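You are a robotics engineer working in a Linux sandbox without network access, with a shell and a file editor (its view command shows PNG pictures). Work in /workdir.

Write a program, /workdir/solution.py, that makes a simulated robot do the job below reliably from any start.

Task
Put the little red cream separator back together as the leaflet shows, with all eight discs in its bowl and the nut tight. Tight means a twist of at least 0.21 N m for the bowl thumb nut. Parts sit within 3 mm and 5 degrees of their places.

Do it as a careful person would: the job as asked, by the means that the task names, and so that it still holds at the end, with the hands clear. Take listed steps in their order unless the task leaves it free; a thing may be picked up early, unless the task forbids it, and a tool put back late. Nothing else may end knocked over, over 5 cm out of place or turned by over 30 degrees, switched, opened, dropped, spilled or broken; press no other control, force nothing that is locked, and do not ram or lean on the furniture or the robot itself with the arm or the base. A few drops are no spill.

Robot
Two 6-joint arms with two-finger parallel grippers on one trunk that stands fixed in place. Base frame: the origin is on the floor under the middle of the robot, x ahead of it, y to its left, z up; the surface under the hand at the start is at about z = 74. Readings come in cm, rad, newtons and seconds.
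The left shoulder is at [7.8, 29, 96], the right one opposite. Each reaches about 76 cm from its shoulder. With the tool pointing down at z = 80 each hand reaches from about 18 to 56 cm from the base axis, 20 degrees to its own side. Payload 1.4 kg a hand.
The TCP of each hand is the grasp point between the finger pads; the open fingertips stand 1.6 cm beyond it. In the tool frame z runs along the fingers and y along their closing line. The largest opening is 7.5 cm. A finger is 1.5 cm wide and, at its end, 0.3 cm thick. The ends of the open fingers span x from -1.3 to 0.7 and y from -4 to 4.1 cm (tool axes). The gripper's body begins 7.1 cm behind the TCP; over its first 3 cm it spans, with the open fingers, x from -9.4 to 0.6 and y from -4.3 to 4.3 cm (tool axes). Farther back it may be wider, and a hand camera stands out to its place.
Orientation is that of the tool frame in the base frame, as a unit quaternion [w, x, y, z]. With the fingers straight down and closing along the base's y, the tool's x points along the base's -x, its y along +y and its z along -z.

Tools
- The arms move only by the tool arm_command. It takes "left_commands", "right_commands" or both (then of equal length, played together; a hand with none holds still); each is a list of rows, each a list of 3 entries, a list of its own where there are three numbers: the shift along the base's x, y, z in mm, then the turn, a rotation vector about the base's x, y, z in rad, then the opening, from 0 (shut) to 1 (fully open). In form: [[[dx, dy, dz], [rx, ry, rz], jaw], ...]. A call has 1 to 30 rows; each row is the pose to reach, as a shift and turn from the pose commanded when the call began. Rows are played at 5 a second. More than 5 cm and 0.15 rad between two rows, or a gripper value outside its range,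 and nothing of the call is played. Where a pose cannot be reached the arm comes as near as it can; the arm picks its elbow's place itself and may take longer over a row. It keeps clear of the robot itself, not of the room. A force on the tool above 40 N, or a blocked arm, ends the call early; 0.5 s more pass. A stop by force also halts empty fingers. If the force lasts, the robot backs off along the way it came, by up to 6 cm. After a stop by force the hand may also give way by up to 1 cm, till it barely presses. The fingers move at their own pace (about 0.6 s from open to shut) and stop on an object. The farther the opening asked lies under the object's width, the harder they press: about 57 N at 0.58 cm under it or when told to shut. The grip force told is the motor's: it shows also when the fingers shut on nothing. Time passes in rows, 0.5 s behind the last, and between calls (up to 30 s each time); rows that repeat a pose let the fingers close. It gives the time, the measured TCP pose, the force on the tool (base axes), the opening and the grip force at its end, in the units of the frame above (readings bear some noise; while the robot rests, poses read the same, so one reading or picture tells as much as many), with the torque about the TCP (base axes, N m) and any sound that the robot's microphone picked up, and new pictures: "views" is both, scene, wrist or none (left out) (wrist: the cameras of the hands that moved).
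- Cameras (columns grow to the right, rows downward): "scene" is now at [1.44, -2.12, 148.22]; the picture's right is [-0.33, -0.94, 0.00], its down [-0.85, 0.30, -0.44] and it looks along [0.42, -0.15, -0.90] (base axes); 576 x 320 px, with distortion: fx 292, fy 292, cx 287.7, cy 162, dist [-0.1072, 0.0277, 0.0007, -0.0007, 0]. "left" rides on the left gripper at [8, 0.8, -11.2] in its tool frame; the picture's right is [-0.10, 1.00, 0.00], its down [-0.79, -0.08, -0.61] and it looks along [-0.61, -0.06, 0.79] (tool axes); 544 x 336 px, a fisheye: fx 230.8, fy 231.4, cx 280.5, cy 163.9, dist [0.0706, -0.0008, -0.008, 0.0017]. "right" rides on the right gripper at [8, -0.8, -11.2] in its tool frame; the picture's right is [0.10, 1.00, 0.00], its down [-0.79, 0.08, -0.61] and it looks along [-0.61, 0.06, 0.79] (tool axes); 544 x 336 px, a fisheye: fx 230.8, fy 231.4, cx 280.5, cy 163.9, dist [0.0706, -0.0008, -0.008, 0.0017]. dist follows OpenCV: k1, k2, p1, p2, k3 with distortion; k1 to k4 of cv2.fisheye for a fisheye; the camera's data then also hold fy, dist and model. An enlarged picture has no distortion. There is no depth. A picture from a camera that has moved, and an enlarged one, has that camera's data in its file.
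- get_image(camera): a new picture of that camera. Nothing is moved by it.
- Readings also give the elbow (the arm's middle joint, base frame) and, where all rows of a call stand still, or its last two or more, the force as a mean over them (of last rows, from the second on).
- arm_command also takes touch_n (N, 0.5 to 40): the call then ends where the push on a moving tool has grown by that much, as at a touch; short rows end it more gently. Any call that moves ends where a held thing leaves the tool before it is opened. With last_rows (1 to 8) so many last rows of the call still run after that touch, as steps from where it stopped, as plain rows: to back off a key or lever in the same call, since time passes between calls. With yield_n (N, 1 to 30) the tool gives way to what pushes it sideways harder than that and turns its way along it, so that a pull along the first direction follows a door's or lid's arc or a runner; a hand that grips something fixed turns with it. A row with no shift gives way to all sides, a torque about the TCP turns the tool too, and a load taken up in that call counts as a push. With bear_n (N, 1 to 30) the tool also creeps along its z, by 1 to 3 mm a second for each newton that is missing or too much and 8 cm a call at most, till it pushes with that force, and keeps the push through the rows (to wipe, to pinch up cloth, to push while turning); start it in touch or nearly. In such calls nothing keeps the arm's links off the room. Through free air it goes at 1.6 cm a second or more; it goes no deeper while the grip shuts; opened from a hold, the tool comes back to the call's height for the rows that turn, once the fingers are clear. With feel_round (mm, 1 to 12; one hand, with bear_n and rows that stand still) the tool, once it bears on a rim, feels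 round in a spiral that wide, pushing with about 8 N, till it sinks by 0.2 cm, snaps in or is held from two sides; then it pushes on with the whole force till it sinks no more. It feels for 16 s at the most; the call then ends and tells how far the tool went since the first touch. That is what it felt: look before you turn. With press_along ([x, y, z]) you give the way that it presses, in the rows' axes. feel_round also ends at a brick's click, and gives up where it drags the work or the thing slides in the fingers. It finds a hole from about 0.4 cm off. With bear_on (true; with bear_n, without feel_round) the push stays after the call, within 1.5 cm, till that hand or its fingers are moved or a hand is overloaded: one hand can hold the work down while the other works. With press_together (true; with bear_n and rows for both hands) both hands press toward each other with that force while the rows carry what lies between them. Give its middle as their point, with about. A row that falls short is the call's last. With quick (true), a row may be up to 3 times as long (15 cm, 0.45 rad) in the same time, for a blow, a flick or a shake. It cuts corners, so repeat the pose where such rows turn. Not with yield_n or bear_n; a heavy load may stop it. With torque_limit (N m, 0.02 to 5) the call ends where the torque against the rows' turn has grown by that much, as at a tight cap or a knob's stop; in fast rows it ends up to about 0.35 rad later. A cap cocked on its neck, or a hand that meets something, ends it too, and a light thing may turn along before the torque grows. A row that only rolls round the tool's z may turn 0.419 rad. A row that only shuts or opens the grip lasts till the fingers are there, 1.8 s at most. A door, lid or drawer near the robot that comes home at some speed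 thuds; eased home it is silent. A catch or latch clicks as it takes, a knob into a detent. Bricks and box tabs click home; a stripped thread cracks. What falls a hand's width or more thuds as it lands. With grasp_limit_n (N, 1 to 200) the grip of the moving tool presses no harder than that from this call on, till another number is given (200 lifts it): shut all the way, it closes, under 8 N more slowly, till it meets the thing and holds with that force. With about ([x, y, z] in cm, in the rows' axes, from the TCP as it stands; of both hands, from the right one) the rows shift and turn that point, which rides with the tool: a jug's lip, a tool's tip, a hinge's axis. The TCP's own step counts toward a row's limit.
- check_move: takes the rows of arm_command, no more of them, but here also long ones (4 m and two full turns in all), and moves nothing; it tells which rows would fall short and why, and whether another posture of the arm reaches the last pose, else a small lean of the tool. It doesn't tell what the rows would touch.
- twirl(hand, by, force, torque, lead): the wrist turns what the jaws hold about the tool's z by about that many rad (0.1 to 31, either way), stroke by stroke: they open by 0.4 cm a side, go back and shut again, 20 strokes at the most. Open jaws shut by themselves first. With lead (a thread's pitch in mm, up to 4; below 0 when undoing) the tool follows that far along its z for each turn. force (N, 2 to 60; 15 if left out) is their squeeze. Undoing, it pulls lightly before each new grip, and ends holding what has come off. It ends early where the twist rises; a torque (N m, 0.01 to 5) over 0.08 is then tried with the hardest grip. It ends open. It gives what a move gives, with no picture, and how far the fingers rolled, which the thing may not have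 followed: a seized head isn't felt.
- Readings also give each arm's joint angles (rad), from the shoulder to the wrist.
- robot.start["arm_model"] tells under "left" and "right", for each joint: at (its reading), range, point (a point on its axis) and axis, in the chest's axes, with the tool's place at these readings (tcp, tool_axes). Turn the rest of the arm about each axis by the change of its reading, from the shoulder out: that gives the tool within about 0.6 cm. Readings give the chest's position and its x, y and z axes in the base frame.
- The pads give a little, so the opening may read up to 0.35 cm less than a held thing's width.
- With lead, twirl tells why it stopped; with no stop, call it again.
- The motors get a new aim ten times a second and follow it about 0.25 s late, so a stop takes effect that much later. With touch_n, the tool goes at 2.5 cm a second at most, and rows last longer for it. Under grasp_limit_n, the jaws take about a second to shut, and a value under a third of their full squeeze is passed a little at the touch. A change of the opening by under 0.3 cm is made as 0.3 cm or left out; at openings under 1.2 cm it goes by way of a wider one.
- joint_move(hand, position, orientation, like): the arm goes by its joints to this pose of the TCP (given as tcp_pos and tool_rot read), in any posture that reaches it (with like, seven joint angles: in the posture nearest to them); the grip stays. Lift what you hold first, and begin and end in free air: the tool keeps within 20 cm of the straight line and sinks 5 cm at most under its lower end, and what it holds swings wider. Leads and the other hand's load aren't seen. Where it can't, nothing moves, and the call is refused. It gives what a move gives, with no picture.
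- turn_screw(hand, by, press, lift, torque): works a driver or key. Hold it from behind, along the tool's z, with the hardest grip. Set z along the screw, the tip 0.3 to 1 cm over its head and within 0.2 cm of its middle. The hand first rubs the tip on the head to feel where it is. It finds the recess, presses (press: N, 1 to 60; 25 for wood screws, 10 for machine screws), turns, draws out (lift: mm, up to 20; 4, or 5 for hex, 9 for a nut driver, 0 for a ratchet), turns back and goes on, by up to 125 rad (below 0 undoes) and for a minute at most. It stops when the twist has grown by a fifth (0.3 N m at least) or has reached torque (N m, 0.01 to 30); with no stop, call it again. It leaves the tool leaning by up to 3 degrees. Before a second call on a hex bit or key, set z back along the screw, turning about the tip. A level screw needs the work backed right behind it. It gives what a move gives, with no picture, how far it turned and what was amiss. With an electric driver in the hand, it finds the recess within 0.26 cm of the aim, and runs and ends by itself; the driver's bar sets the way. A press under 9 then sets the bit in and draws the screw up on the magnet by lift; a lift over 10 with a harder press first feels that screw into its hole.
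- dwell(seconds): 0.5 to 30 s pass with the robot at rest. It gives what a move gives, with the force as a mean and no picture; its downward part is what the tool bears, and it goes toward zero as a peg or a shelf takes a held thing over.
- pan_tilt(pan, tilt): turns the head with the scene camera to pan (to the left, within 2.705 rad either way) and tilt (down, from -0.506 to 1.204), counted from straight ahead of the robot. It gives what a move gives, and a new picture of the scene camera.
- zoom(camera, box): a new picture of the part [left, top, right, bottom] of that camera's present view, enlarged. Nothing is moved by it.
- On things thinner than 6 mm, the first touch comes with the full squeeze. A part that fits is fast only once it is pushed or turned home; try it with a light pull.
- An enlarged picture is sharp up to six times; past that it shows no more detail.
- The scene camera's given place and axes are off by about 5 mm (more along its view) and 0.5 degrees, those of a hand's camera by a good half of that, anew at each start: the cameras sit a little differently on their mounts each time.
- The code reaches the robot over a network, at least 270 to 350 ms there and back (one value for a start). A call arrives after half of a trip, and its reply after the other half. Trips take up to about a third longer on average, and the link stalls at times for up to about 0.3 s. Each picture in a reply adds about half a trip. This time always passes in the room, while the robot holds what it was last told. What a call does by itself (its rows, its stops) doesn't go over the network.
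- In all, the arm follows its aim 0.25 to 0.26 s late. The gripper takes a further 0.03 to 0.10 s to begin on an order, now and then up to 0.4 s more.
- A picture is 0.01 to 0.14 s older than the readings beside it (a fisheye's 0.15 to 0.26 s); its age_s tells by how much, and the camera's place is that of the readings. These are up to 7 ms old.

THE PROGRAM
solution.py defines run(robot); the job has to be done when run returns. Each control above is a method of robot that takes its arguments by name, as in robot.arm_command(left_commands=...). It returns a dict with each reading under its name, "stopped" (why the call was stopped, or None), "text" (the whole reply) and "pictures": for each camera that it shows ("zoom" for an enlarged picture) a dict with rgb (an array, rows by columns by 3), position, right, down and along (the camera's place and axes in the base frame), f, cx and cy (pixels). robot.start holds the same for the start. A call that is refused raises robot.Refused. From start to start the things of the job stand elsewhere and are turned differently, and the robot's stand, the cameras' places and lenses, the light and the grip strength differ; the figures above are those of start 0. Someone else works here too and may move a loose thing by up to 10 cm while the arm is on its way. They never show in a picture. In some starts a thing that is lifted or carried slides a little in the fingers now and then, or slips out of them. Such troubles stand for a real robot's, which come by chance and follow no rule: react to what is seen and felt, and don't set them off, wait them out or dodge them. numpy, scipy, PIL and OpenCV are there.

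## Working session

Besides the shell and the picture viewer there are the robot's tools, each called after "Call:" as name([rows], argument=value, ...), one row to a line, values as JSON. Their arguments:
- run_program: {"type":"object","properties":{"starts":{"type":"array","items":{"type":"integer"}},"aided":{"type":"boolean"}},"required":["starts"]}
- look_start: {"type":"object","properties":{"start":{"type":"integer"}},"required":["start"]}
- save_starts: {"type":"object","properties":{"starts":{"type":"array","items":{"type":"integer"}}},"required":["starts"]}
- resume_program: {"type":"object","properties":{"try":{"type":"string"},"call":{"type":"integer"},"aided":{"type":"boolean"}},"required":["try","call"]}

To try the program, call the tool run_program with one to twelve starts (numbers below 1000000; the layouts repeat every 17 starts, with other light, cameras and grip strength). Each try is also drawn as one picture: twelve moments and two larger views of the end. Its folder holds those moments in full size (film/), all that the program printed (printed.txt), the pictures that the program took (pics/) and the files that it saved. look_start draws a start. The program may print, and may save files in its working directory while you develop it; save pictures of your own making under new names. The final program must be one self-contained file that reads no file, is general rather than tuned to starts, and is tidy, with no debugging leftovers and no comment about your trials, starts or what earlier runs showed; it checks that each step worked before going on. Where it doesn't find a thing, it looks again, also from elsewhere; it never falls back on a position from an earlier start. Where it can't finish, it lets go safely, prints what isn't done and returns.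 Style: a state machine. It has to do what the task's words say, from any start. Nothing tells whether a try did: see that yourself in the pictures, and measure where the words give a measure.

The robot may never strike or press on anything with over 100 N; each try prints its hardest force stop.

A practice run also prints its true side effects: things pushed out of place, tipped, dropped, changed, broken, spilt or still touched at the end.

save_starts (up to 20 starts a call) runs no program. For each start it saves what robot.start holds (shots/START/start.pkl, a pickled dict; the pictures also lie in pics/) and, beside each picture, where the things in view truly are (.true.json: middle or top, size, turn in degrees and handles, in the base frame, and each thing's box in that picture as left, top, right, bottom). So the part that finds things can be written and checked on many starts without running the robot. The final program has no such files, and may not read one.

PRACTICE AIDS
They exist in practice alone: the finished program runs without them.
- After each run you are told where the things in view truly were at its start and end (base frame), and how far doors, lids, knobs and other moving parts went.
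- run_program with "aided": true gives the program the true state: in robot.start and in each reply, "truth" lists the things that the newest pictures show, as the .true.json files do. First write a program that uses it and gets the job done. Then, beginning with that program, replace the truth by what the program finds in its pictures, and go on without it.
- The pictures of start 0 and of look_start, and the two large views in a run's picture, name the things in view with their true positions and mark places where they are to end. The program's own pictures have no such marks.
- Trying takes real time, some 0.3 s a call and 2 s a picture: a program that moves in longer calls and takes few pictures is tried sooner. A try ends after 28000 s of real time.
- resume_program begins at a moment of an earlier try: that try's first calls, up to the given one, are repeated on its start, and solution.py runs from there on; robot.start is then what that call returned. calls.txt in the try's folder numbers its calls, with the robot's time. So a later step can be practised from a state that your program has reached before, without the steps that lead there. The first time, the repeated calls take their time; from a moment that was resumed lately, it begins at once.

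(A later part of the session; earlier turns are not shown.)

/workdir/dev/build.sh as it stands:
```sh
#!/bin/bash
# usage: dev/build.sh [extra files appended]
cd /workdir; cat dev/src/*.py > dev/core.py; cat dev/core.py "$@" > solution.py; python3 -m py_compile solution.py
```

```bash
cd /workdir/dev; cat src/f_plan.py src/c_parts.py
```

```text
# ---------------------------------------------------------------- choosing grips and ways

HEADINGS = np.arange(-180, 180, 10) * DEG
TILTS = np.arange(0, 61, 5) * DEG
CRUISE = MAT + 12.5         # nothing loose stands this tall
DECK = (16.5, 86.5)         # front and top of the plate that bears the arms


@dataclass
class Plan:
    cost: float
    arm: Arm
    grip: Grip
    hold: np.ndarray        # the tool in the part's frame
    target: np.ndarray      # the part where it is put
    contact: np.ndarray     # where the pads touch the part, in the tool frame
    to_seat: bool = True    # or only to a place on the mat, for the other arm


def clearance(world, points, radii=0.0, without=()):
    """For each row of points, the least gap between balls round them and the things in the room."""
    gaps = (world.leaflet.distance(points) - radii).min(-1)
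    low, high = points.reshape(-1, 3).min(0), points.reshape(-1, 3).max(0)
    for body in world.bodies(without):
        if level_distance(np.clip(body.middle, low, high), body.middle) < 19:
            gaps = np.minimum(gaps, (body.distance_from_above(points) - radii).min(-1))
    return gaps


def robot_clearance(world, arm, points, radii):
    """For each row of points, the least gap between balls round them and the rest of the robot."""
    gaps = [np.maximum(points[..., 0] - DECK[0], points[..., 2] - DECK[1]),
            np.maximum(level_distance(points, arm.turret) - 5.5, points[..., 2] - 101)]
    for other, tool in world.bracing.items():
        if other is not arm:
            (centres,), other_radii = other.balls(tool[None])
            gaps.append((np.linalg.norm(points[..., None, :] - centres, axis=-1) - other_radii).min(-1) - 0.4)
            gaps.append(gripper_body(tool, GRIPS[HOOD].width, palm=False).distance(points))
    return (np.min(gaps, 0) - radii).min(-1)


def hand_clearance(world, arm, tools, opening, touched=()):
    """Gap round the hand and wrist at each of the tool poses.  The fingers may come near what is touched."""
    centres, radii = arm.balls(tools)
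    fingers = apply_all(tools, finger_points(opening))
    return np.min([clearance(world, centres, radii), clearance(world, fingers, without=touched),
                   robot_clearance(world, arm, centres, radii), robot_clearance(world, arm, fingers, 0.0),
                   (centres[..., 2] - radii).min(1) - MAT], 0)


def holds(grip, side):
    """Tool poses in a part's frame: tilts by headings."""
    axes = tool_axes(*[angles.ravel() for angles in np.meshgrid(HEADINGS, TILTS)])
    contacts = np.repeat([pad_contact(grip.depth, tilt) for tilt in TILTS], len(HEADINGS), 0)
    return pose(UP * grip.height + side * grip.wall * axes[:, :, 1], axes) @ pose(-contacts)


def pose_costs(world, arm, tools, rise, opening, touched):
    """How awkward it is to come down by rise to each of the tool poses; infinite where it can't be done."""
    q, margin = arm.joints_for(tools)
    margin = np.minimum(margin, arm.joints_for(raised(tools, rise))[1])
    costs = np.full(len(tools), np.inf)
    able = margin > 0.03
    if able.any():
        gap = hand_clearance(world, arm, tools[able], opening, touched)
        twisted = q[able, 5] ** 2 + 4 * (q[able, 4] - np.pi / 2) ** 2
        costs[able] = np.where(gap > 0.2, 4 * np.maximum(1 - margin[able] / 0.3, 0) ** 2
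                               + 4 * np.maximum(1.3 - gap, 0) ** 2 + 0.6 * twisted, np.inf)
    return costs.reshape(-1, len(HEADINGS))


def grip_for(world, part):
    """The part's grip; a thin part that lies on the table is taken with the very tips."""
    grip = GRIPS[part.kind]
    if grip.depth > grip.height and not part.holder and not world.on_tower(part):
        return replace(grip, depth=grip.height, tilt=0, press=0.3)
    return grip


def pick_rise(part):
    """Height over the grip from which the hand looks at a part, and by which it lifts it."""
    return max(part.kind.shape.height - GRIPS[part.kind].height + 3.0, 4.5 if part.kind is PLUG else 3.5)


def best_plan(world, arm, part, target, rise, keep_bearing, failed):
    """The best way for the arm to take the part to the target, or None.

    Grips like those of the plans that have failed count as worse.
    """
    grip = grip_for(world, part)
    touched = [part, part.holder] + world.tower * bool(world.on_tower(part))
    best = None
    for side in (-1, 1) if grip.wall else (1,):
        tools = holds(grip, side)
        picks = pose_costs(world, arm, part.T @ tools, pick_rise(part), grip.opening, touched)
        puts = pose_costs(world, arm, target @ tools, rise, grip.opening, world.tower + [part])
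        costs = picks + (puts if keep_bearing else puts.min(1, keepdims=True))
        costs += ((TILTS[:, None] / DEG - grip.tilt) / 15) ** 2
        for plan in failed:
            alike = np.linalg.norm(tools[:, :3, :3] - plan.hold[:3, :3], axis=(1, 2)) < 0.5
            costs += 2.0 * (plan.arm is arm) * alike.reshape(costs.shape)
        if part.kind is RING and part.holder:
            askew = np.abs(np.cos(HEADINGS + yaw_of(part.T) - yaw_of(part.holder.T)))
            costs += np.where(askew < 0.6, 30 * askew ** 2, np.inf)     # the fingers have to close between its bars
        if len(part.pieces) > 1:
            costs[:, -side * np.sin(HEADINGS) > 0.9] = np.inf
        tilt, heading = np.unravel_index(costs.argmin(), costs.shape)
        if costs[tilt, heading] < (best.cost if best else np.inf):
            turned = 0.0 if keep_bearing else HEADINGS[puts[tilt].argmin()] - HEADINGS[heading]
            best = Plan(costs[tilt, heading], arm, grip, tools[tilt * len(HEADINGS) + heading],
                        target @ spin(turned), pad_contact(grip.depth, TILTS[tilt]))
    return best


def free_place(world, part):
    """A pose on the mat in front of the stand with room for the part and the fingers, or None."""
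    places = world.stand.position + Lathe.revolve((12, 0), np.arange(120, 271, 10) * DEG)
    gaps = clearance(world, places[:, None] + UP, part.kind.shape.radius, without=[part])
    best = np.argmax(np.minimum(gaps, 3) - 0.01 * places[:, 1])
    return pose(places[best]) @ spin(yaw_of(part.T)) if gaps[best] > 1.5 else None


def best_stroke(world, arm, nut, touched):
    """The worth and the tool poses, in the nut's frame, of the arm's best clockwise stroke round the nut."""
    grip, best = GRIPS[NUT], (0.0, None)
    tools = holds(grip, 1).reshape(len(TILTS), len(HEADINGS), 4, 4)[TILTS < 40 * DEG]
    costs = pose_costs(world, arm, nut @ tools.reshape(-1, 4, 4), 2.5, grip.opening, touched)
    for tilt, first in zip(*np.nonzero(costs < 6)):
        turns = np.arange(first, first - 19, -1)
        turns = turns[:np.r_[costs[tilt, turns] < 6, False].argmin()]
        worth = (len(turns) - 1) * (1 - 0.08 * costs[tilt, turns].mean()) * np.cos(TILTS[tilt])
        best = max(best, (worth, tools[tilt, turns]), key=lambda option: option[0])
    return best


def best_brace(world, hood, nut, touched):
    """The arm that holds the hood from the side, its tool pose in the hood's frame, and the arm that turns the nut."""
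    best = 0.0, None
    for (arm, turner), (height, tilt) in itertools.product((world.arms, world.arms[::-1]),
                                                           ((1.2, 80), (1.5, 85), (2.4, 88))):
        tools = pose(UP * height, tool_axes(HEADINGS, tilt * DEG)) @ pose((0, 0, -0.85))
        costs, = pose_costs(world, arm, hood.T @ tools, 5.0, FULL_OPENING, [hood])
        if costs.min() < np.inf:
            world.bracing = {arm: hood.T @ tools[costs.argmin()]}
            worth = best_stroke(world, turner, nut, touched)[0] / (1 + 0.06 * costs.min())
            best = max(best, (worth, (arm, tools[costs.argmin()], turner)), key=lambda option: option[0])
            world.bracing = {}
    return best[1]


def route(world, arm, goal, load=None):
    """Legs that go up, across and down to the goal, as low as is safe.  load: a held body, in the tool frame."""
    start = arm.tool
    tips = np.vstack([finger_points(arm.width)] + ([load.points()] if load else []))
    best = -np.inf, None
    for extra in np.arange(0, 25, 3):
        rises = [np.clip(CRUISE + extra - apply(T, tips)[:, 2].min(), 0, 25) for T in (start, goal)]
        if level_distance(goal[:3, 3], start[:3, 3]) < 2.5:
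            rises = [extra, extra]
        rises[1] = max(rises[1], 2.0 if load else 0.0)
        legs = [(raised(start, rises[0]), True, FAST), (raised(goal, rises[1]), False, FAST), (goal, True, BRISK)]
        joints = arm.trajectory(legs)
        tools = arm.calibration.true_poses(np.linspace(joints[:-1], joints[1:], 3)[:2].reshape(-1, 6), 0.0)
        tools = np.concatenate([[start, goal], tools])
        gaps = np.minimum(hand_clearance(world, arm, tools, arm.width), clearance(world, apply_all(tools, tips)))
        away = [level_distance(tools[:, :3, 3], T[:3, 3]) for T in (start, goal)]
        spare = (gaps - np.min([gaps[k] - 0.3 + 0.5 * away[k] for k in (0, 1)], 0).clip(None, 2.5)).min()
        if spare >= 0:
            return legs
        best = max(best, (spare, legs), key=lambda option: option[0])
    return best[1]

# ---------------------------------------------------------------- the parts

MAT = 74.9      # height of the mat that the parts lie on


def rod(radius, top, bottom=0.0):
    return Lathe([(0, bottom), (radius, bottom), (radius, top), (0, top)])


def stand_pieces():
    """The stand with its label, which is on the +x side."""
    body = Lathe([(0, 0), (6.78, 0), (6.78, 1.2), (5.6, 2), (5.2, 6), (5.2, 9), (4.6, 9), (4.6, 6), (1.1, 6),
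                  (1.1, 6.4), (0.48, 6.4), (0.48, 7.55), (0.3, 7.8), (0, 7.8)], smooth=(3, 4, 7))
    arc = np.linspace(-32.2, 32.2, 13) * DEG
    lower, upper = Lathe.revolve((5.58, 2.81), arc), Lathe.revolve((5.34, 5.22), -arc)
    return solid(body) + solid(Wire([*lower, *upper, lower[0]], 0.25))


def spout_pieces(height):
    """A spout with its tube along +x."""
    body = Lathe([(4.2, 0), (4.5, 0), (4.5, 0.7), (5.2, 0.7), (5.2, height - 0.05), (4.6, height), (4.6, 1.0),
                  (4.3, 1.0), (3.6, height - 1.2), (3.4, height - 1.2)], smooth=(1, 2, 6, 7))
    tube = Lathe([(0, 0), (0.94, 0), (0.8, 6.1), (0, 6.1)], smooth=(1,))
    return solid(body) + [(tube, pose((5.15, 0, 1.92), turn([0, 96.5 * DEG, 0])))]


def cone_pieces(top):
    return solid(Lathe([(0.75, 0.97), (2.3, 0), (2.42, 0), (2.42, 0.22), (1.1, 1.2)]
                       + [(1.1, top)] * (top > 1.2) + [(0.75, top)], smooth=(0, 1)))


PEG = solid(Lathe([(0, 0), (1.5, 0), (1.5, 1.2), (0.62, 1.2), (0.62, 2.7), (0.3, 3.0), (0, 3.0)]))
BARS = [(rod(0.38, 6.95), pose((3.47, side * 1.77, 0.62), turn([0, -90 * DEG, 0]))) for side in (-1, 1)]
SOCKET = solid(rod(1.4, 3.5))
LEAFLET = solid(Block([(-19.5 - back - z / 5, y, z) for back in (0, 8) for y in (-20, 20) for z in (-1, 29)]))

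COLOURS = {
    "red": lambda r, g, b: r > 1.7 * np.maximum(g, b),
    "blue": lambda r, g, b: b > 1.35 * r,
    "yellow": lambda r, g, b: (g > 1.55 * b) & (r < 1.6 * g),
    "white": lambda r, g, b: (g > 110) & (r < 1.3 * b) & (b < 1.15 * r),
    "steel": lambda r, g, b: (r < 1.4 * b) & (b < 1.3 * r) & (g > 30),
    "black": lambda r, g, b: np.maximum(r, g) < 75,
}


@dataclass(eq=False)
class Kind:
    name: str
    pieces: list
    colour: str
    rest: float = 0.0       # height over the mat at which its holder bears it
    holder: list = None
    count: int = 1

    @property
    def shape(self):
        return self.pieces[0][0]

    @property
    def turns(self):
        """How far a turn about its axis is open to a fit: only a tube or a label shows it."""
        return (3 if len(self.pieces) > 1 else 0.01) * DEG


STAND = Kind("stand", stand_pieces(), "red")
BASE = Kind("bowl base", solid(Lathe(
    [(0, 0), (1.4, 0), (1.4, 1.8), (3.1, 1.8), (3.1, 2.4), (2.53, 2.4), (2.4, 2.8), (1.1, 2.8), (1.1, 3.7),
     (0.7, 3.7), (0.7, 9.58), (0.55, 9.77), (0, 9.77)])), "steel")
RING = Kind("bowl ring", solid(Lathe([(2.56, 0), (2.94, 0), (2.93, 0.35), (2.57, 0.35)])), "black", 1.0, BARS)
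DISC = Kind("cone disc", cone_pieces(1.2), "steel", 1.2, PEG, 8)
DIVIDER = Kind("dividing disc", cone_pieces(2.2), "white", 1.2, PEG)
HOOD = Kind("bowl hood", solid(Lathe(
    [(0.73, 5.2), (2.65, 3.8), (2.65, 0), (2.95, 0), (2.95, 4), (1.6, 5.2), (1.6, 6), (0.73, 6)],
    smooth=(0, 1))), "steel")
NUT = Kind("thumb nut", solid(Lathe([(0.72, 0), (1.54, 0), (1.54, 1.1), (1.45, 1.2), (0.72, 1.2)], smooth=(3,))), "yellow")
SKIM_SPOUT = Kind("skim milk spout", spout_pieces(5.2), "blue")
CREAM_SPOUT = Kind("cream spout", spout_pieces(4.2), "yellow")
CHAMBER = Kind("float chamber", solid(Lathe(
    [(0, 0), (4.5, 0), (4.5, 0.7), (5.2, 0.7), (5.2, 4.24), (4.57, 4.3), (4.57, 0.9), (3.2, 0.9), (3.2, 2.31),
     (2.97, 2.45), (2.95, 0.9), (0, 0.9)], smooth=(1, 2, 6, 7))), "white")
FLOAT = Kind("float", solid(Lathe(
    [(0, 0), (2.4, 0), (2.76, 0.33), (2.76, 1.07), (2.62, 1.22), (0.69, 1.2), (0.69, 2.3), (0.59, 2.48), (0, 2.48)],
    smooth=(1, 3, 6))), "red")
TANK = Kind("tank", solid(Lathe(
    [(0, 0), (4.5, 0), (4.5, 0.7), (5.02, 0.7), (6.87, 3.75), (6.87, 8.4), (7.05, 8.7), (6.59, 8.7), (6.55, 3.9),
     (4.91, 1.1), (1.17, 1.1), (1.17, 3.4), (0.81, 3.4), (0.55, 3.0), (0.55, 1.1), (0, 1.1)],
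    smooth=(1, 2, 4, 5, 8, 10, 13, 14))), "steel")
PLUG = Kind("plug", solid(Lathe(
    [(0, 0), (0.24, 0), (0.5, 0.38), (0.5, 8.29), (1.1, 8.29), (1.1, 9.64), (0.88, 9.8), (0, 9.8)], smooth=(2, 5))),
    "black", 0.0, SOCKET)
KINDS = [STAND, SKIM_SPOUT, CREAM_SPOUT, TANK, CHAMBER, BASE, DIVIDER, DISC, HOOD, RING, FLOAT, PLUG, NUT]


# ---------------------------------------------------------------- the leaflet

@dataclass
class Grip:
    height: float           # of the contact on the part
    depth: float            # of the fingertips under the contact
    width: float            # of what the fingers close on
    opening: float          # while they come and go
    force: float
    wall: float = 0.0       # radius of the wall that is pinched; 0 for a grip across the middle
    tilt: float = 12.0      # how far the tool best leans (degrees)
    press: float = 0.0      # how far the soft arm is told to press the fingertips on the table


GRIPS = {
    BASE: Grip(7.4, 1.3, 1.4, 3.6, 40),
    RING: Grip(0.17, 0.5, 5.9, 6.9, 18),
    DISC: Grip(0.11, 0.7, 4.84, 6.2, 15),
    DIVIDER: Grip(0.11, 0.7, 4.84, 6.2, 15),
    HOOD: Grip(2.9, 1.3, 5.9, 7.5, 25),
    NUT: Grip(0.75, 0.5, 3.0, 4.3, 25, tilt=0),
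    SKIM_SPOUT: Grip(4.2, 0.5, 0.6, 1.45, 40, wall=4.9),
    CREAM_SPOUT: Grip(3.2, 0.5, 0.6, 1.45, 40, wall=4.9),
    CHAMBER: Grip(3.2, 0.5, 0.6, 1.8, 40, wall=4.9),
    FLOAT: Grip(2.0, 0.5, 1.36, 2.8, 15, tilt=20),
    TANK: Grip(7.4, 1.3, 0.47, 2.4, 55, wall=6.82, tilt=35),
    PLUG: Grip(8.95, 1.0, 2.2, 3.8, 30, tilt=35),
}


@dataclass
class Step:
    kind: Kind
    on: Kind                # the part that guides it
    height: float           # of its seat over that part's foot
    mouth: float            # height over the seat at which it lands if it is out of line
    drop: float = 0.0       # height over the seat at which the fingers let go of it, to slide the rest of the way
    push: float = 0.5       # if they don't: how far the soft arm is told to press on
    bearing: float = None   # direction of a spout's tube, from the stand's front
    play: float = 0.25      # how far it may seem to be over or under its seat
    lean: float = 4.0       # and how many degrees it may seem to lean there


STEPS = [
    Step(BASE, STAND, 6.4, 1.4),
    Step(RING, BASE, 2.4, 0.7, drop=0.1, play=0.14, lean=2.0),
    *[Step(DISC, BASE, 2.9 + 0.388 * k, 6.2 - 0.388 * k, drop=5.25 - 0.388 * k) for k in range(8)],
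    Step(DIVIDER, BASE, 6.0, 3.1, drop=2.15),
    Step(HOOD, BASE, 2.8, 3.4),
    Step(NUT, BASE, 9.7, 0.3, push=0.2, play=0.3),
    Step(SKIM_SPOUT, STAND, 8.3, 0.7, bearing=-60 * DEG),
    Step(CREAM_SPOUT, SKIM_SPOUT, 4.5, 0.7, bearing=60 * DEG),
    Step(CHAMBER, CREAM_SPOUT, 3.5, 0.7),
    Step(FLOAT, CHAMBER, 0.9, 1.4),
    Step(TANK, CHAMBER, 3.6, 0.7),
    Step(PLUG, TANK, 1.1, 2.3),
]
THREAD = 0.9        # how far the nut runs down from the top of the thread
TIGHT = 0.33        # N m; well over what is asked, as the reading is rough
FRICTION = 0.12     # N m; what the joints add to the reading of the twist


# ---------------------------------------------------------------- the gripper, in the tool frame

# The fingers' y counts outward from the pad.
FINGERTIP = np.array([(0.59, 1.18, -2.32), (0.55, 0.75, -1.19), (0.58, 0.27, 1.38), (0.52, 0.2, 1.58), (0.48, 0, 1.51),
                      (-0.51, 0, 1.46), (-1.49, 0, 0.46), (-2.38, 0, -0.58)])
FINGER_ROOT = np.array([(0.8, 0, -5.7), (0.8, 2.6, -5.7), (-9.3, 0, -5.7), (-9.3, 2.0, -5.7)])
PALM = np.array(list(itertools.product((-9.4, 0.8), (-6, 6), (-5.7, -17))))


def pad_contact(depth, tilt):
    """The middle of the level line across the pads that lies this far over their lowest corner."""
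    corner, *far_edge = FINGERTIP[4:] + [0, 0, 0.04]
    up, forward = -np.array([np.sin(tilt), 0, np.cos(tilt)]), np.array([-np.cos(tilt), 0, np.sin(tilt)])
    edge = np.array([corner, *far_edge]) - corner
    return corner + depth * up + forward * (np.interp(depth, edge @ up, edge @ forward) - depth * np.tan(tilt)) / 2


def both_fingers(points, opening):
    return [(points + [0, opening / 2, 0]) * [1, side, 1] for side in (-1, 1)]


def gripper_body(tool, opening, palm=True):
    corners = both_fingers(np.vstack([FINGERTIP, FINGER_ROOT]), opening) + [PALM] * palm
    return Body([(Block(points, 0.08), np.eye(4)) for points in corners], tool)


def finger_points(opening):
    """Points along the edges of the fingers."""
    tips = [(0.5, 0, 1.55), (0.5, 0.3, 1.55), (-0.5, 0, 1.5), (-0.5, 0.3, 1.5)]
    shares = np.array([0, 0.12, 0.25, 0.4, 0.55, 0.7, 0.85, 1])[:, None, None]
    return np.concatenate(both_fingers((tips + shares * (FINGER_ROOT - tips)).reshape(-1, 3), opening))


def hand_balls(camera):
    """Centres and radii of balls that fill the gripper's body and its camera."""
    palm = [(x, y, -7.8, 1.5) for x in np.linspace(-8.2, -0.4, 4) for y in np.linspace(-4.8, 4.8, 5)]
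    motor = [(-4.4, 0, z, 3.4) for z in (-11, -14, -17)]
    housing = camera[:3, 3] - 1.3 * camera[:3, 2]
    strut = [(*point, 0.8) for point in np.linspace((0, 0, -13), housing, 4)[:-1]]
    return np.array(palm + motor + strut + [(*housing, 2.0)])
```

```bash
cd /workdir/dev; cat src/d_arm.py
```

```text
# ---------------------------------------------------------------- the arms

JOINTS = [0, 1, 3, 4, 5, 6]
LEAST_BEND = 0.17       # of the elbow
FULL_OPENING = 7.5
GREATEST_LEAD = np.array([1.5, 1.5, 3.0, 0.06, 0.06, 0.06])
FAST, BRISK, SLOW = 4.0, 1.5, 0.5       # cm per row


class Slipped(Exception):
    """What the hand held has left it."""


class Blocked(Exception):
    """An arm has not got to where it was sent."""


def tool_axes(heading, tilt):
    """Fingers down and closing level; they lean forward by tilt toward the heading."""
    angles = np.stack(np.broadcast_arrays(heading, -np.asarray(tilt)), -1)
    return Rotation.from_euler("ZY", angles).as_matrix() * [-1, 1, -1]


def in_short_steps(poses):
    """All but the first of the poses, with more between those that are too far apart for one row."""
    steps = []
    for a, b in zip(poses, poses[1:]):
        twist = twist_to(a, b)
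        count = 1 + int(max(np.linalg.norm(twist[:3]) / 4.8, np.linalg.norm(twist[3:]) / 0.145))
        steps += [motion(twist * (k + 1) / count, a[:3, 3]) @ a for k in range(count)]
    return steps


class Kinematics:
    """A turret, three parallel pitch joints, a side joint and a roll joint."""

    def __init__(self, model, chest):
        self.rest = np.array(model["at"])[JOINTS]
        self.limits = np.array(model["range"])[JOINTS]
        self.points = np.array(model["point"])[JOINTS] + chest
        self.axes = unit(np.array(model["axis"])[JOINTS])
        self.tool = pose(np.array(model["tcp"]) + chest, orthonormal(model["tool_axes"]))
        turret, shoulder, elbow, pitch, side, roll = self.points
        wrist = roll + self.axes[5] * ((side - roll) @ self.axes[5])
        self.wrist = apply(inverse(self.tool), wrist)
        self.links = np.linalg.norm([elbow - shoulder, pitch - elbow, wrist - pitch], axis=1)
        self.offset = np.linalg.norm((shoulder - turret)[:2])
        self.zero, natural = self.angles(self.tool[None])[:2]
        self.signs = np.sign((natural[0] * self.axes).sum(1))

    def angles(self, T):
        """Geometric joint angles of the tool poses, their axes, and how far the elbow is stretched."""
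        wrist = T[:, :3, :3] @ self.wrist + T[:, :3, 3]
        fingers = T[:, :3, 2]
        out = unit((wrist - self.points[0]) * [1, 1, 0])
        across = np.cross(UP, out)
        pitch = np.arctan2((fingers * out).sum(1), fingers[:, 2]) % (2 * np.pi)
        link = np.sin(pitch)[:, None] * out + np.cos(pitch)[:, None] * UP
        hinge = np.cross(link, across)
        side = np.arcsin(np.clip((fingers * across).sum(1), -1, 1))
        roll = np.arctan2(-(T[:, :3, 1] * hinge).sum(1), (T[:, :3, 0] * hinge).sum(1))
        joint = wrist - self.links[2] * link
        r, z = ((joint - self.points[0]) * out).sum(1) - self.offset, joint[:, 2] - self.points[1, 2]
        upper, fore = self.links[:2]
        bend = np.arccos(np.clip((r * r + z * z - upper ** 2 - fore ** 2) / (2 * upper * fore), -1, np.cos(LEAST_BEND)))
        lift = np.arctan2(r, z) - np.arctan2(fore * np.sin(bend), upper + fore * np.cos(bend))
        angles = np.stack([np.arctan2(out[:, 1], out[:, 0]), lift, bend, pitch - lift - bend, side, roll], 1)
        axes = np.stack([np.broadcast_to(UP, out.shape), across, across, across, hinge, fingers], 1)
        return angles, axes, upper + fore - np.hypot(r, z)

    def solve(self, T):
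        """Joint angles for an array of tool poses, and their least margin to a limit (rad)."""
        angles, _, slack = self.angles(T)
        q = self.rest + self.signs * (angles - self.zero)
        q[:, 5] = wrap(q[:, 5])
        margin = np.minimum(q - self.limits[:, 0], self.limits[:, 1] - q).min(1)
        return q, np.minimum(margin, slack / 6 - 0.05)

    def clipped(self, q):
        return np.clip(q, *(self.limits + [0.015, -0.015]).T)

    def within_reach(self, T):
        """The tool poses, drawn back where the arm can't take them."""
        q, margin = self.solve(T)
        return np.where(margin[:, None, None] > 0.015, T, self.forward(self.clipped(q))[0])

    def forward(self, q):
        """Tool poses, joint axes and joint points for an array of joint angles."""
        D = np.tile(np.eye(4), (len(q), 1, 1))
        axes, points = [], []
        for axis, point, angle in zip(self.axes, self.points, (q - self.rest).T):
            axes.append(D[:, :3, :3] @ axis)
            points.append(D[:, :3, :3] @ point + D[:, :3, 3])
            R = turn(np.outer(angle, axis))
            D = D @ pose(point - R @ point, R)
        return D @ self.tool, np.stack(axes, 1), np.stack(points, 1)


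class Calibration:
    """The difference between an arm's readings and its true pose.

    The state holds, six numbers each: joint offsets, sag under weight, gear errors, backlash,
    the error of the arm's mount, and a local error that fades as the arm moves on.
    """
    LOCAL = np.r_[[0.08] * 3, [0.2 * DEG] * 3]

    def __init__(self, kinematics, belief):
        self.kinematics, self.belief = kinematics, belief
        sigma = np.r_[np.array([1.2, 1.5, 1.5, 2, 2, 2.5]) * DEG, np.array([0, 1, 1.2, 1.5, 1, 1]) * DEG,
                      [0.8 * DEG] * 6, [0.07 * DEG] * 6, [0.6] * 3, [1.0 * DEG] * 3, self.LOCAL]
        self.state = np.zeros(36)
        self.state[18:24] = -np.array([0.12, 0.04, 0.04, 0.04, 0, 0]) * DEG
        belief.renew(self, np.diag(sigma ** 2 + 1e-12))

    def correct(self, step):
        self.state += step

    def factors(self, q, direction):
        """What each group of joint errors is multiplied by, and the derivative of the tool's twist by the joints."""
        tool, axes, points = self.kinematics.forward(q)
        tcp = tool[:, None, :3, 3]
        masses = [(points[:, 1:3].mean(1), 1.2, 2), (points[:, 2:4].mean(1), 1.0, 3),
                  (points[:, 4], 0.5, 4), ((points[:, 5] + tcp[:, 0]) / 2, 1.0, 6)]
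        load = sum(mass * (np.cross(UP, centre[:, None] - points) * axes).sum(2) * (np.arange(6) < carriers)
                   for centre, mass, carriers in masses) / 40
        factors = np.stack(np.broadcast_arrays(1.0, load, q - [0, 0.5, 1.5, 0.7, 1.57, 0], direction), 1)
        return factors, np.concatenate([np.cross(axes, tcp - points), axes], 2).transpose(0, 2, 1)

    def true_poses(self, q, direction):
        bent = q + (self.factors(q, direction)[0] * self.state[:24].reshape(4, 6)).sum(1)
        poses = motion(self.state[24:30], self.kinematics.points[0]) @ self.kinematics.forward(bent)[0]
        return motion(self.state[30:], poses[:, :3, 3]) @ poses

    def rates(self, q, direction):
        """Derivative of the tool's twist by the state."""
        (factors,), (jacobian,) = self.factors(q[None], direction)
        lever = self.kinematics.forward(q[None])[0][0, :3, 3] - self.kinematics.points[0]
        return np.hstack([jacobian * factor for factor in factors] + [carried(lever), np.eye(6)])

    def travel(self, distance):
        keep = np.r_[np.ones(30), np.full(6, np.exp(-distance / 15))]
        self.state *= keep
        self.belief.renew(self, np.diag((1 - keep ** 2) * np.r_[np.zeros(30), self.LOCAL ** 2]), {self: np.diag(keep)})


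class Arm:
    """Moves one arm through true poses and keeps track of what it was told and where it is."""

    def __init__(self, robot, side, belief):
        self.robot, self.side = robot, side
        self.kinematics = Kinematics(robot.start["arm_model"][side], np.array(robot.start["chest position"]))
        self.calibration = Calibration(self.kinematics, belief)
        self.turret = self.kinematics.points[0]
        self.direction = np.zeros(6)
        self.q = None
        self.take_readings(robot.start)
        self.commanded, self.lead = self.read.copy(), np.zeros(6)
        self.jaw = 1.0
        self.lens = robot.start["pictures"][side]
        self.mount = self.told_mount = inverse(self.read) @ camera_pose(self.lens)
        self.calibrated = False

    def take_readings(self, reply):
        w, x, y, z = reply[self.side + "_tool_rot"]
        self.take_pose(pose(reply[self.side + "_tcp_pos"], Rotation.from_quat([x, y, z, w]).as_matrix()))
        self.reply, self.width, self.torque = reply, reply[self.side + "_width"], reply[self.side + "_wrist_torque"]

    def take_pose(self, read):
        q = self.kinematics.solve(read[None])[0][0]
        if self.q is not None:
            self.direction = np.clip(self.direction + (q - self.q) / 0.003, -1, 1)
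            change = twist_to(self.read, read)
            self.calibration.travel(np.linalg.norm(change[:3]) + 15 * np.linalg.norm(change[3:]))
        self.read, self.q = read, q

    @property
    def tool(self):
        """The true pose of the tool, as far as it is known."""
        return self.calibration.true_poses(self.q[None], self.direction)[0]

    @property
    def camera(self):
        return self.tool @ self.mount

    def balls(self, tools):
        """Centres, for each of the tool poses, and radii of balls that fill the hand and the wrist."""
        balls = hand_balls(self.mount)
        joints = self.kinematics.forward(self.kinematics.solve(tools)[0])[2]
        links = np.stack([joints[:, 4], joints[:, 3], (2 * joints[:, 3] + joints[:, 2]) / 3], 1)
        return np.concatenate([apply_all(tools, balls[:, :3]), links], 1), np.r_[balls[:, 3] + 0.3, [5.0] * 3]

    def camera_rates(self, pivot):
        rates = carried(pivot - self.tool[:3, 3]) @ self.calibration.rates(self.q, self.direction)
        return {self.calibration: rates}

    def look(self, points):
        """An enlarged picture of the hand camera that holds the points."""
        whole = Picture({**self.lens, "rgb": self.lens["rgb"][:8, :8]})
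        whole.T = self.camera
        height, width = self.lens["rgb"].shape[:2]
        pixels = whole.project(points).clip(0, [width, height])
        half = np.clip(np.ptp(pixels, axis=0).max() / 2 + 12, 100, height / 2 - 1)
        middle = np.clip((pixels.min(0) + pixels.max(0)) / 2, half, [width - half, height - half])
        box = np.r_[middle - half, middle + half].tolist()
        return self.still_picture(lambda: self.robot.zoom(camera=self.side, box=box)["pictures"]["zoom"])

    def look_round(self):
        return self.still_picture(lambda: self.robot.get_image(camera=self.side)["pictures"][self.side])

    def still_picture(self, take):
        """Takes a picture, and takes it again while the arm still swings."""
        for _ in range(5):
            data = take()
            drift = twist_to(self.read @ self.told_mount, camera_pose(data))
            if np.linalg.norm(drift[:3]) < 0.15 and np.linalg.norm(drift[3:]) < 0.45 * DEG:
                break
            self.take_readings(self.robot.dwell(seconds=0.5))
        self.take_pose(camera_pose(data) @ inverse(self.told_mount))
        picture = Picture(data)
        picture.T, picture.source = self.camera, self
        return picture

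    def find_fingers(self):
        """Learns where the camera sits on the gripper from the fingertips.  Returns whether they were found."""
        tips = both_fingers(FINGERTIP, self.width)
        picture = self.look(apply(self.tool, np.concatenate(tips)))
        picture.T = self.told_mount
        fingers = Body([(Wire(tip, 0.08), np.eye(4)) for tip in tips], np.eye(4))
        fit = match(picture, [fingers], [], np.zeros(3), spread(0.3, 0.2 * DEG), tries=5)
        if fit.support > 0.55:
            self.mount = inverse(motion(fit.twist, np.zeros(3))) @ self.told_mount
        return fit.support > 0.55

    def joints_for(self, goals, before=None):
        """The joint readings at which the tool truly has these poses, and their margins to the limits."""
        q, margin = self.kinematics.solve(goals)
        for _ in range(3):
            direction = 0.0 if before is None else np.clip(self.direction + (q - before) / 0.003, -1, 1)
            read = self.kinematics.forward(q)[0] @ inverse(self.calibration.true_poses(q, direction)) @ goals
            q, margin = self.kinematics.solve(read)
        return q, margin

    def leg(self, start, goal, straight):
        """Joint angles along a straight line or along the joints' own arcs."""
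        end = self.kinematics.clipped(self.joints_for(goal[None], start)[0][0])
        first, last = self.kinematics.forward(np.array([start, end]))[0]
        twist = twist_to(first, last)
        count = 2 + int(np.linalg.norm(twist[:3]) + 20 * np.abs(end - start).max())
        shares = np.arange(1, count + 1)[:, None] / count
        if not straight:
            return start + shares * (end - start)
        line = np.array([motion(twist * share, first[:3, 3]) @ first for share in shares])
        return self.kinematics.clipped(self.kinematics.solve(line)[0])

    def trajectory(self, legs):
        """Joint angles, one set a row, along legs of (goal, straight, cm per row), with rounded corners."""
        path, pace = [self.q], []
        for goal, straight, speed in legs:
            q = self.leg(path[-1], goal, straight)
            path.extend(q)
            pace.extend([speed] * len(q))
        path = np.array(path)
        poses = self.kinematics.forward(path)[0]
        shifts = np.linalg.norm(np.diff(poses[:, :3, 3], axis=0), axis=1)
        turns = np.linalg.norm(rotation_vector(poses[1:, :3, :3] @ poses[:-1, :3, :3].transpose(0, 2, 1)), axis=1)
        lengths = np.max([shifts, 30 * turns, 33 * np.abs(np.diff(path[:, :4], axis=0)).max(1)], 0) + 1e-6
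        time = np.r_[0, np.cumsum(lengths / pace)]
        count = int(np.ceil(time[-1]))
        window = np.hanning(2 + int(np.clip(1.5 * min(max(pace), lengths.sum()) + 1, 1, 6)))[1:-1]
        moments = np.arange(2 - len(window), count + len(window)) * time[-1] / count
        return np.stack([np.convolve(np.interp(moments, time, column), window / window.sum(), "valid")
                         for column in path.T], 1)

    def play(self, poses, opening=None, **options):
        """Sends commanded poses.  Returns why the arm stopped early, or None."""
        if opening is not None:
            self.jaw = float(np.clip(opening / FULL_OPENING, 0, 1))
        poses = in_short_steps([self.commanded] + poses)
        for first in range(0, len(poses), 30):
            line = [self.commanded] + poses[first:first + 30]
            rows = [[(10 * twist[:3]).tolist(), twist[3:].tolist(), self.jaw]
                    for T in line[1:] for twist in [twist_to(self.commanded, T)]]
            self.take_readings(self.robot.arm_command(**{self.side + "_commands": rows}, **options))
            stopped = self.reply["stopped"] or ("out of reach" if "out of reach" in self.reply["text"] else None)
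            if stopped:
                self.commanded = self.nearest_on(line) if "row's line" in stopped else self.read.copy()
                if "left the tool" in stopped:
                    raise Slipped
                return stopped
            self.commanded = line[-1]
        return None

    def nearest_on(self, poses):
        """The pose along a line of poses that is nearest to the reading."""
        line = [motion(twist_to(a, b) * share, a[:3, 3]) @ a for a, b in zip(poses, poses[1:])
                for share in np.linspace(0, 1, 6)]
        return min(line, key=lambda T: np.linalg.norm(twist_to(T, self.read) * [1, 1, 1, 10, 10, 10]))

    def move(self, legs, opening=None, free=True, **options):
        """Follows the legs.  The commands lead by as much as the tool last trailed them in free air."""
        poses = self.kinematics.forward(self.trajectory(legs))[0]
        stopped = self.play(list(self.kinematics.within_reach(motion(self.lead, poses[:, :3, 3]) @ poses)),
                            opening, **options)
        if free and not stopped:
            self.take_lead()
        return stopped

    def take_lead(self):
        self.lead = np.clip(twist_to(self.read, self.commanded), -GREATEST_LEAD, GREATEST_LEAD)

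    def settle(self, goal, tolerance, tries=3):
        """Corrects the pose by the readings until it is within the tolerance (level, upright).

        Each correction is a hop, so that the joints' friction always acts as it does on the way down.
        """
        free_lead = self.lead
        for remaining in range(tries, -1, -1):
            self.take_lead()
            if np.any(sizes(self.lead - free_lead) > (0.9, 1.4, 3 * DEG)):
                self.lead = free_lead
                raise Blocked
            if not remaining or np.all(sizes(twist_to(self.tool, goal)) < (*tolerance, 1 * DEG)):
                return
            self.move([(raised(goal, 1.7), True, 0.7), (goal, True, 0.7)], free=False)

    def set_opening(self, opening, rows=1, **options):
        return self.play([self.commanded] * rows, opening, **options)

    def parked(self):
        """A pose at the robot's side, out of the scene camera's view of the table."""
        heading = (40 if self.side == "left" else -78) * DEG
        return pose(self.turret * [1, 1, 0] + [26 * np.cos(heading), 26 * np.sin(heading), 104],
                    tool_axes(heading, 22 * DEG))


class Head:
    """The scene camera."""

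    def __init__(self, robot, belief):
        self.robot, self.belief = robot, belief
        self.view = self.camera = None

    def correct(self, step):
        self.camera = motion(step, self.camera[:3, 3]) @ self.camera

    def camera_rates(self, pivot):
        return {self: carried(pivot - self.camera[:3, 3])}

    def aim(self, pan, tilt):
        self.view = Picture(self.robot.pan_tilt(pan=pan, tilt=tilt)["pictures"]["scene"])
        self.view.source, self.camera = self, self.view.T
        self.belief.renew(self, spread([0.5, 0.5, 0.8], 0.5 * DEG, self.camera[:3, :3]))
        return self.view

    def look(self, point, width):
        """An enlarged picture that spans this width at the point.  The head turns if it has to."""
        self.view.T = self.camera
        if not self.view.shows(self.view.project(point), 25):
            way = point - self.camera[:3, 3]
            self.aim(0.7 * np.arctan2(way[1], way[0]), 1.0)
        span = self.view.focal[0] * width / np.linalg.norm(point - self.camera[:3, 3])
        half = self.view.size * span / self.view.size[0] / 2
        middle = np.clip(self.view.project(point), half, self.view.size - half)
        reply = self.robot.zoom(camera="scene", box=np.r_[middle - half, middle + half].tolist())
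        picture = Picture(reply["pictures"]["zoom"])
        picture.T, picture.source = self.camera, self
        return picture
```

```bash
sleep 150; tail -n 20 /tmp/m1.txt /tmp/m2.txt
```

```text
==> /tmp/m1.txt <==

==> /tmp/m2.txt <==
```

```bash
sleep 100; tail -n 20 /tmp/m1.txt /tmp/m2.txt; ps aux | grep mock | head
```

```text
==> /tmp/m1.txt <==
0 ok clock 902 calls 385 pics 83 cpu 72 [185 381s] brace left 85.00 [193 398s] stroke right 19 10.00
2 ok clock 966 calls 406 pics 84 cpu 81 == thumb nut left cost 2.4 RELAY tilt 20 [203 433s] brace left 85.00 [211 453s] stroke right 19 15.00
8 ok clock 891 calls 385 pics 83 cpu 73 [186 375s] brace left 85.00 [193 390s] stroke right 19 5.00

==> /tmp/m2.txt <==
1 ok clock 1017 calls 456 pics 83 cpu 73 MARGIN -0.02 [185 379s] brace left 85.00 [193 396s] stroke right 10 30.00 MARGIN -0.02
3 ok clock 902 calls 388 pics 83 cpu 77 [188 382s] brace left 88.00 [197 403s] stroke right 19 10.00
7 ok clock 944 calls 402 pics 84 cpu 78 == bowl hood left cost 2.4 RELAY tilt 35 [200 417s] brace left 88.00 [209 438s] stroke right 19 10.00
agent    10051  0.0  0.0   4320  2660 ?        S    20:36   0:00 grep mock
```

```bash
cd /workdir; dev/build.sh dev/dbg.py dev/x11.py
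```

```text
(no output)
```

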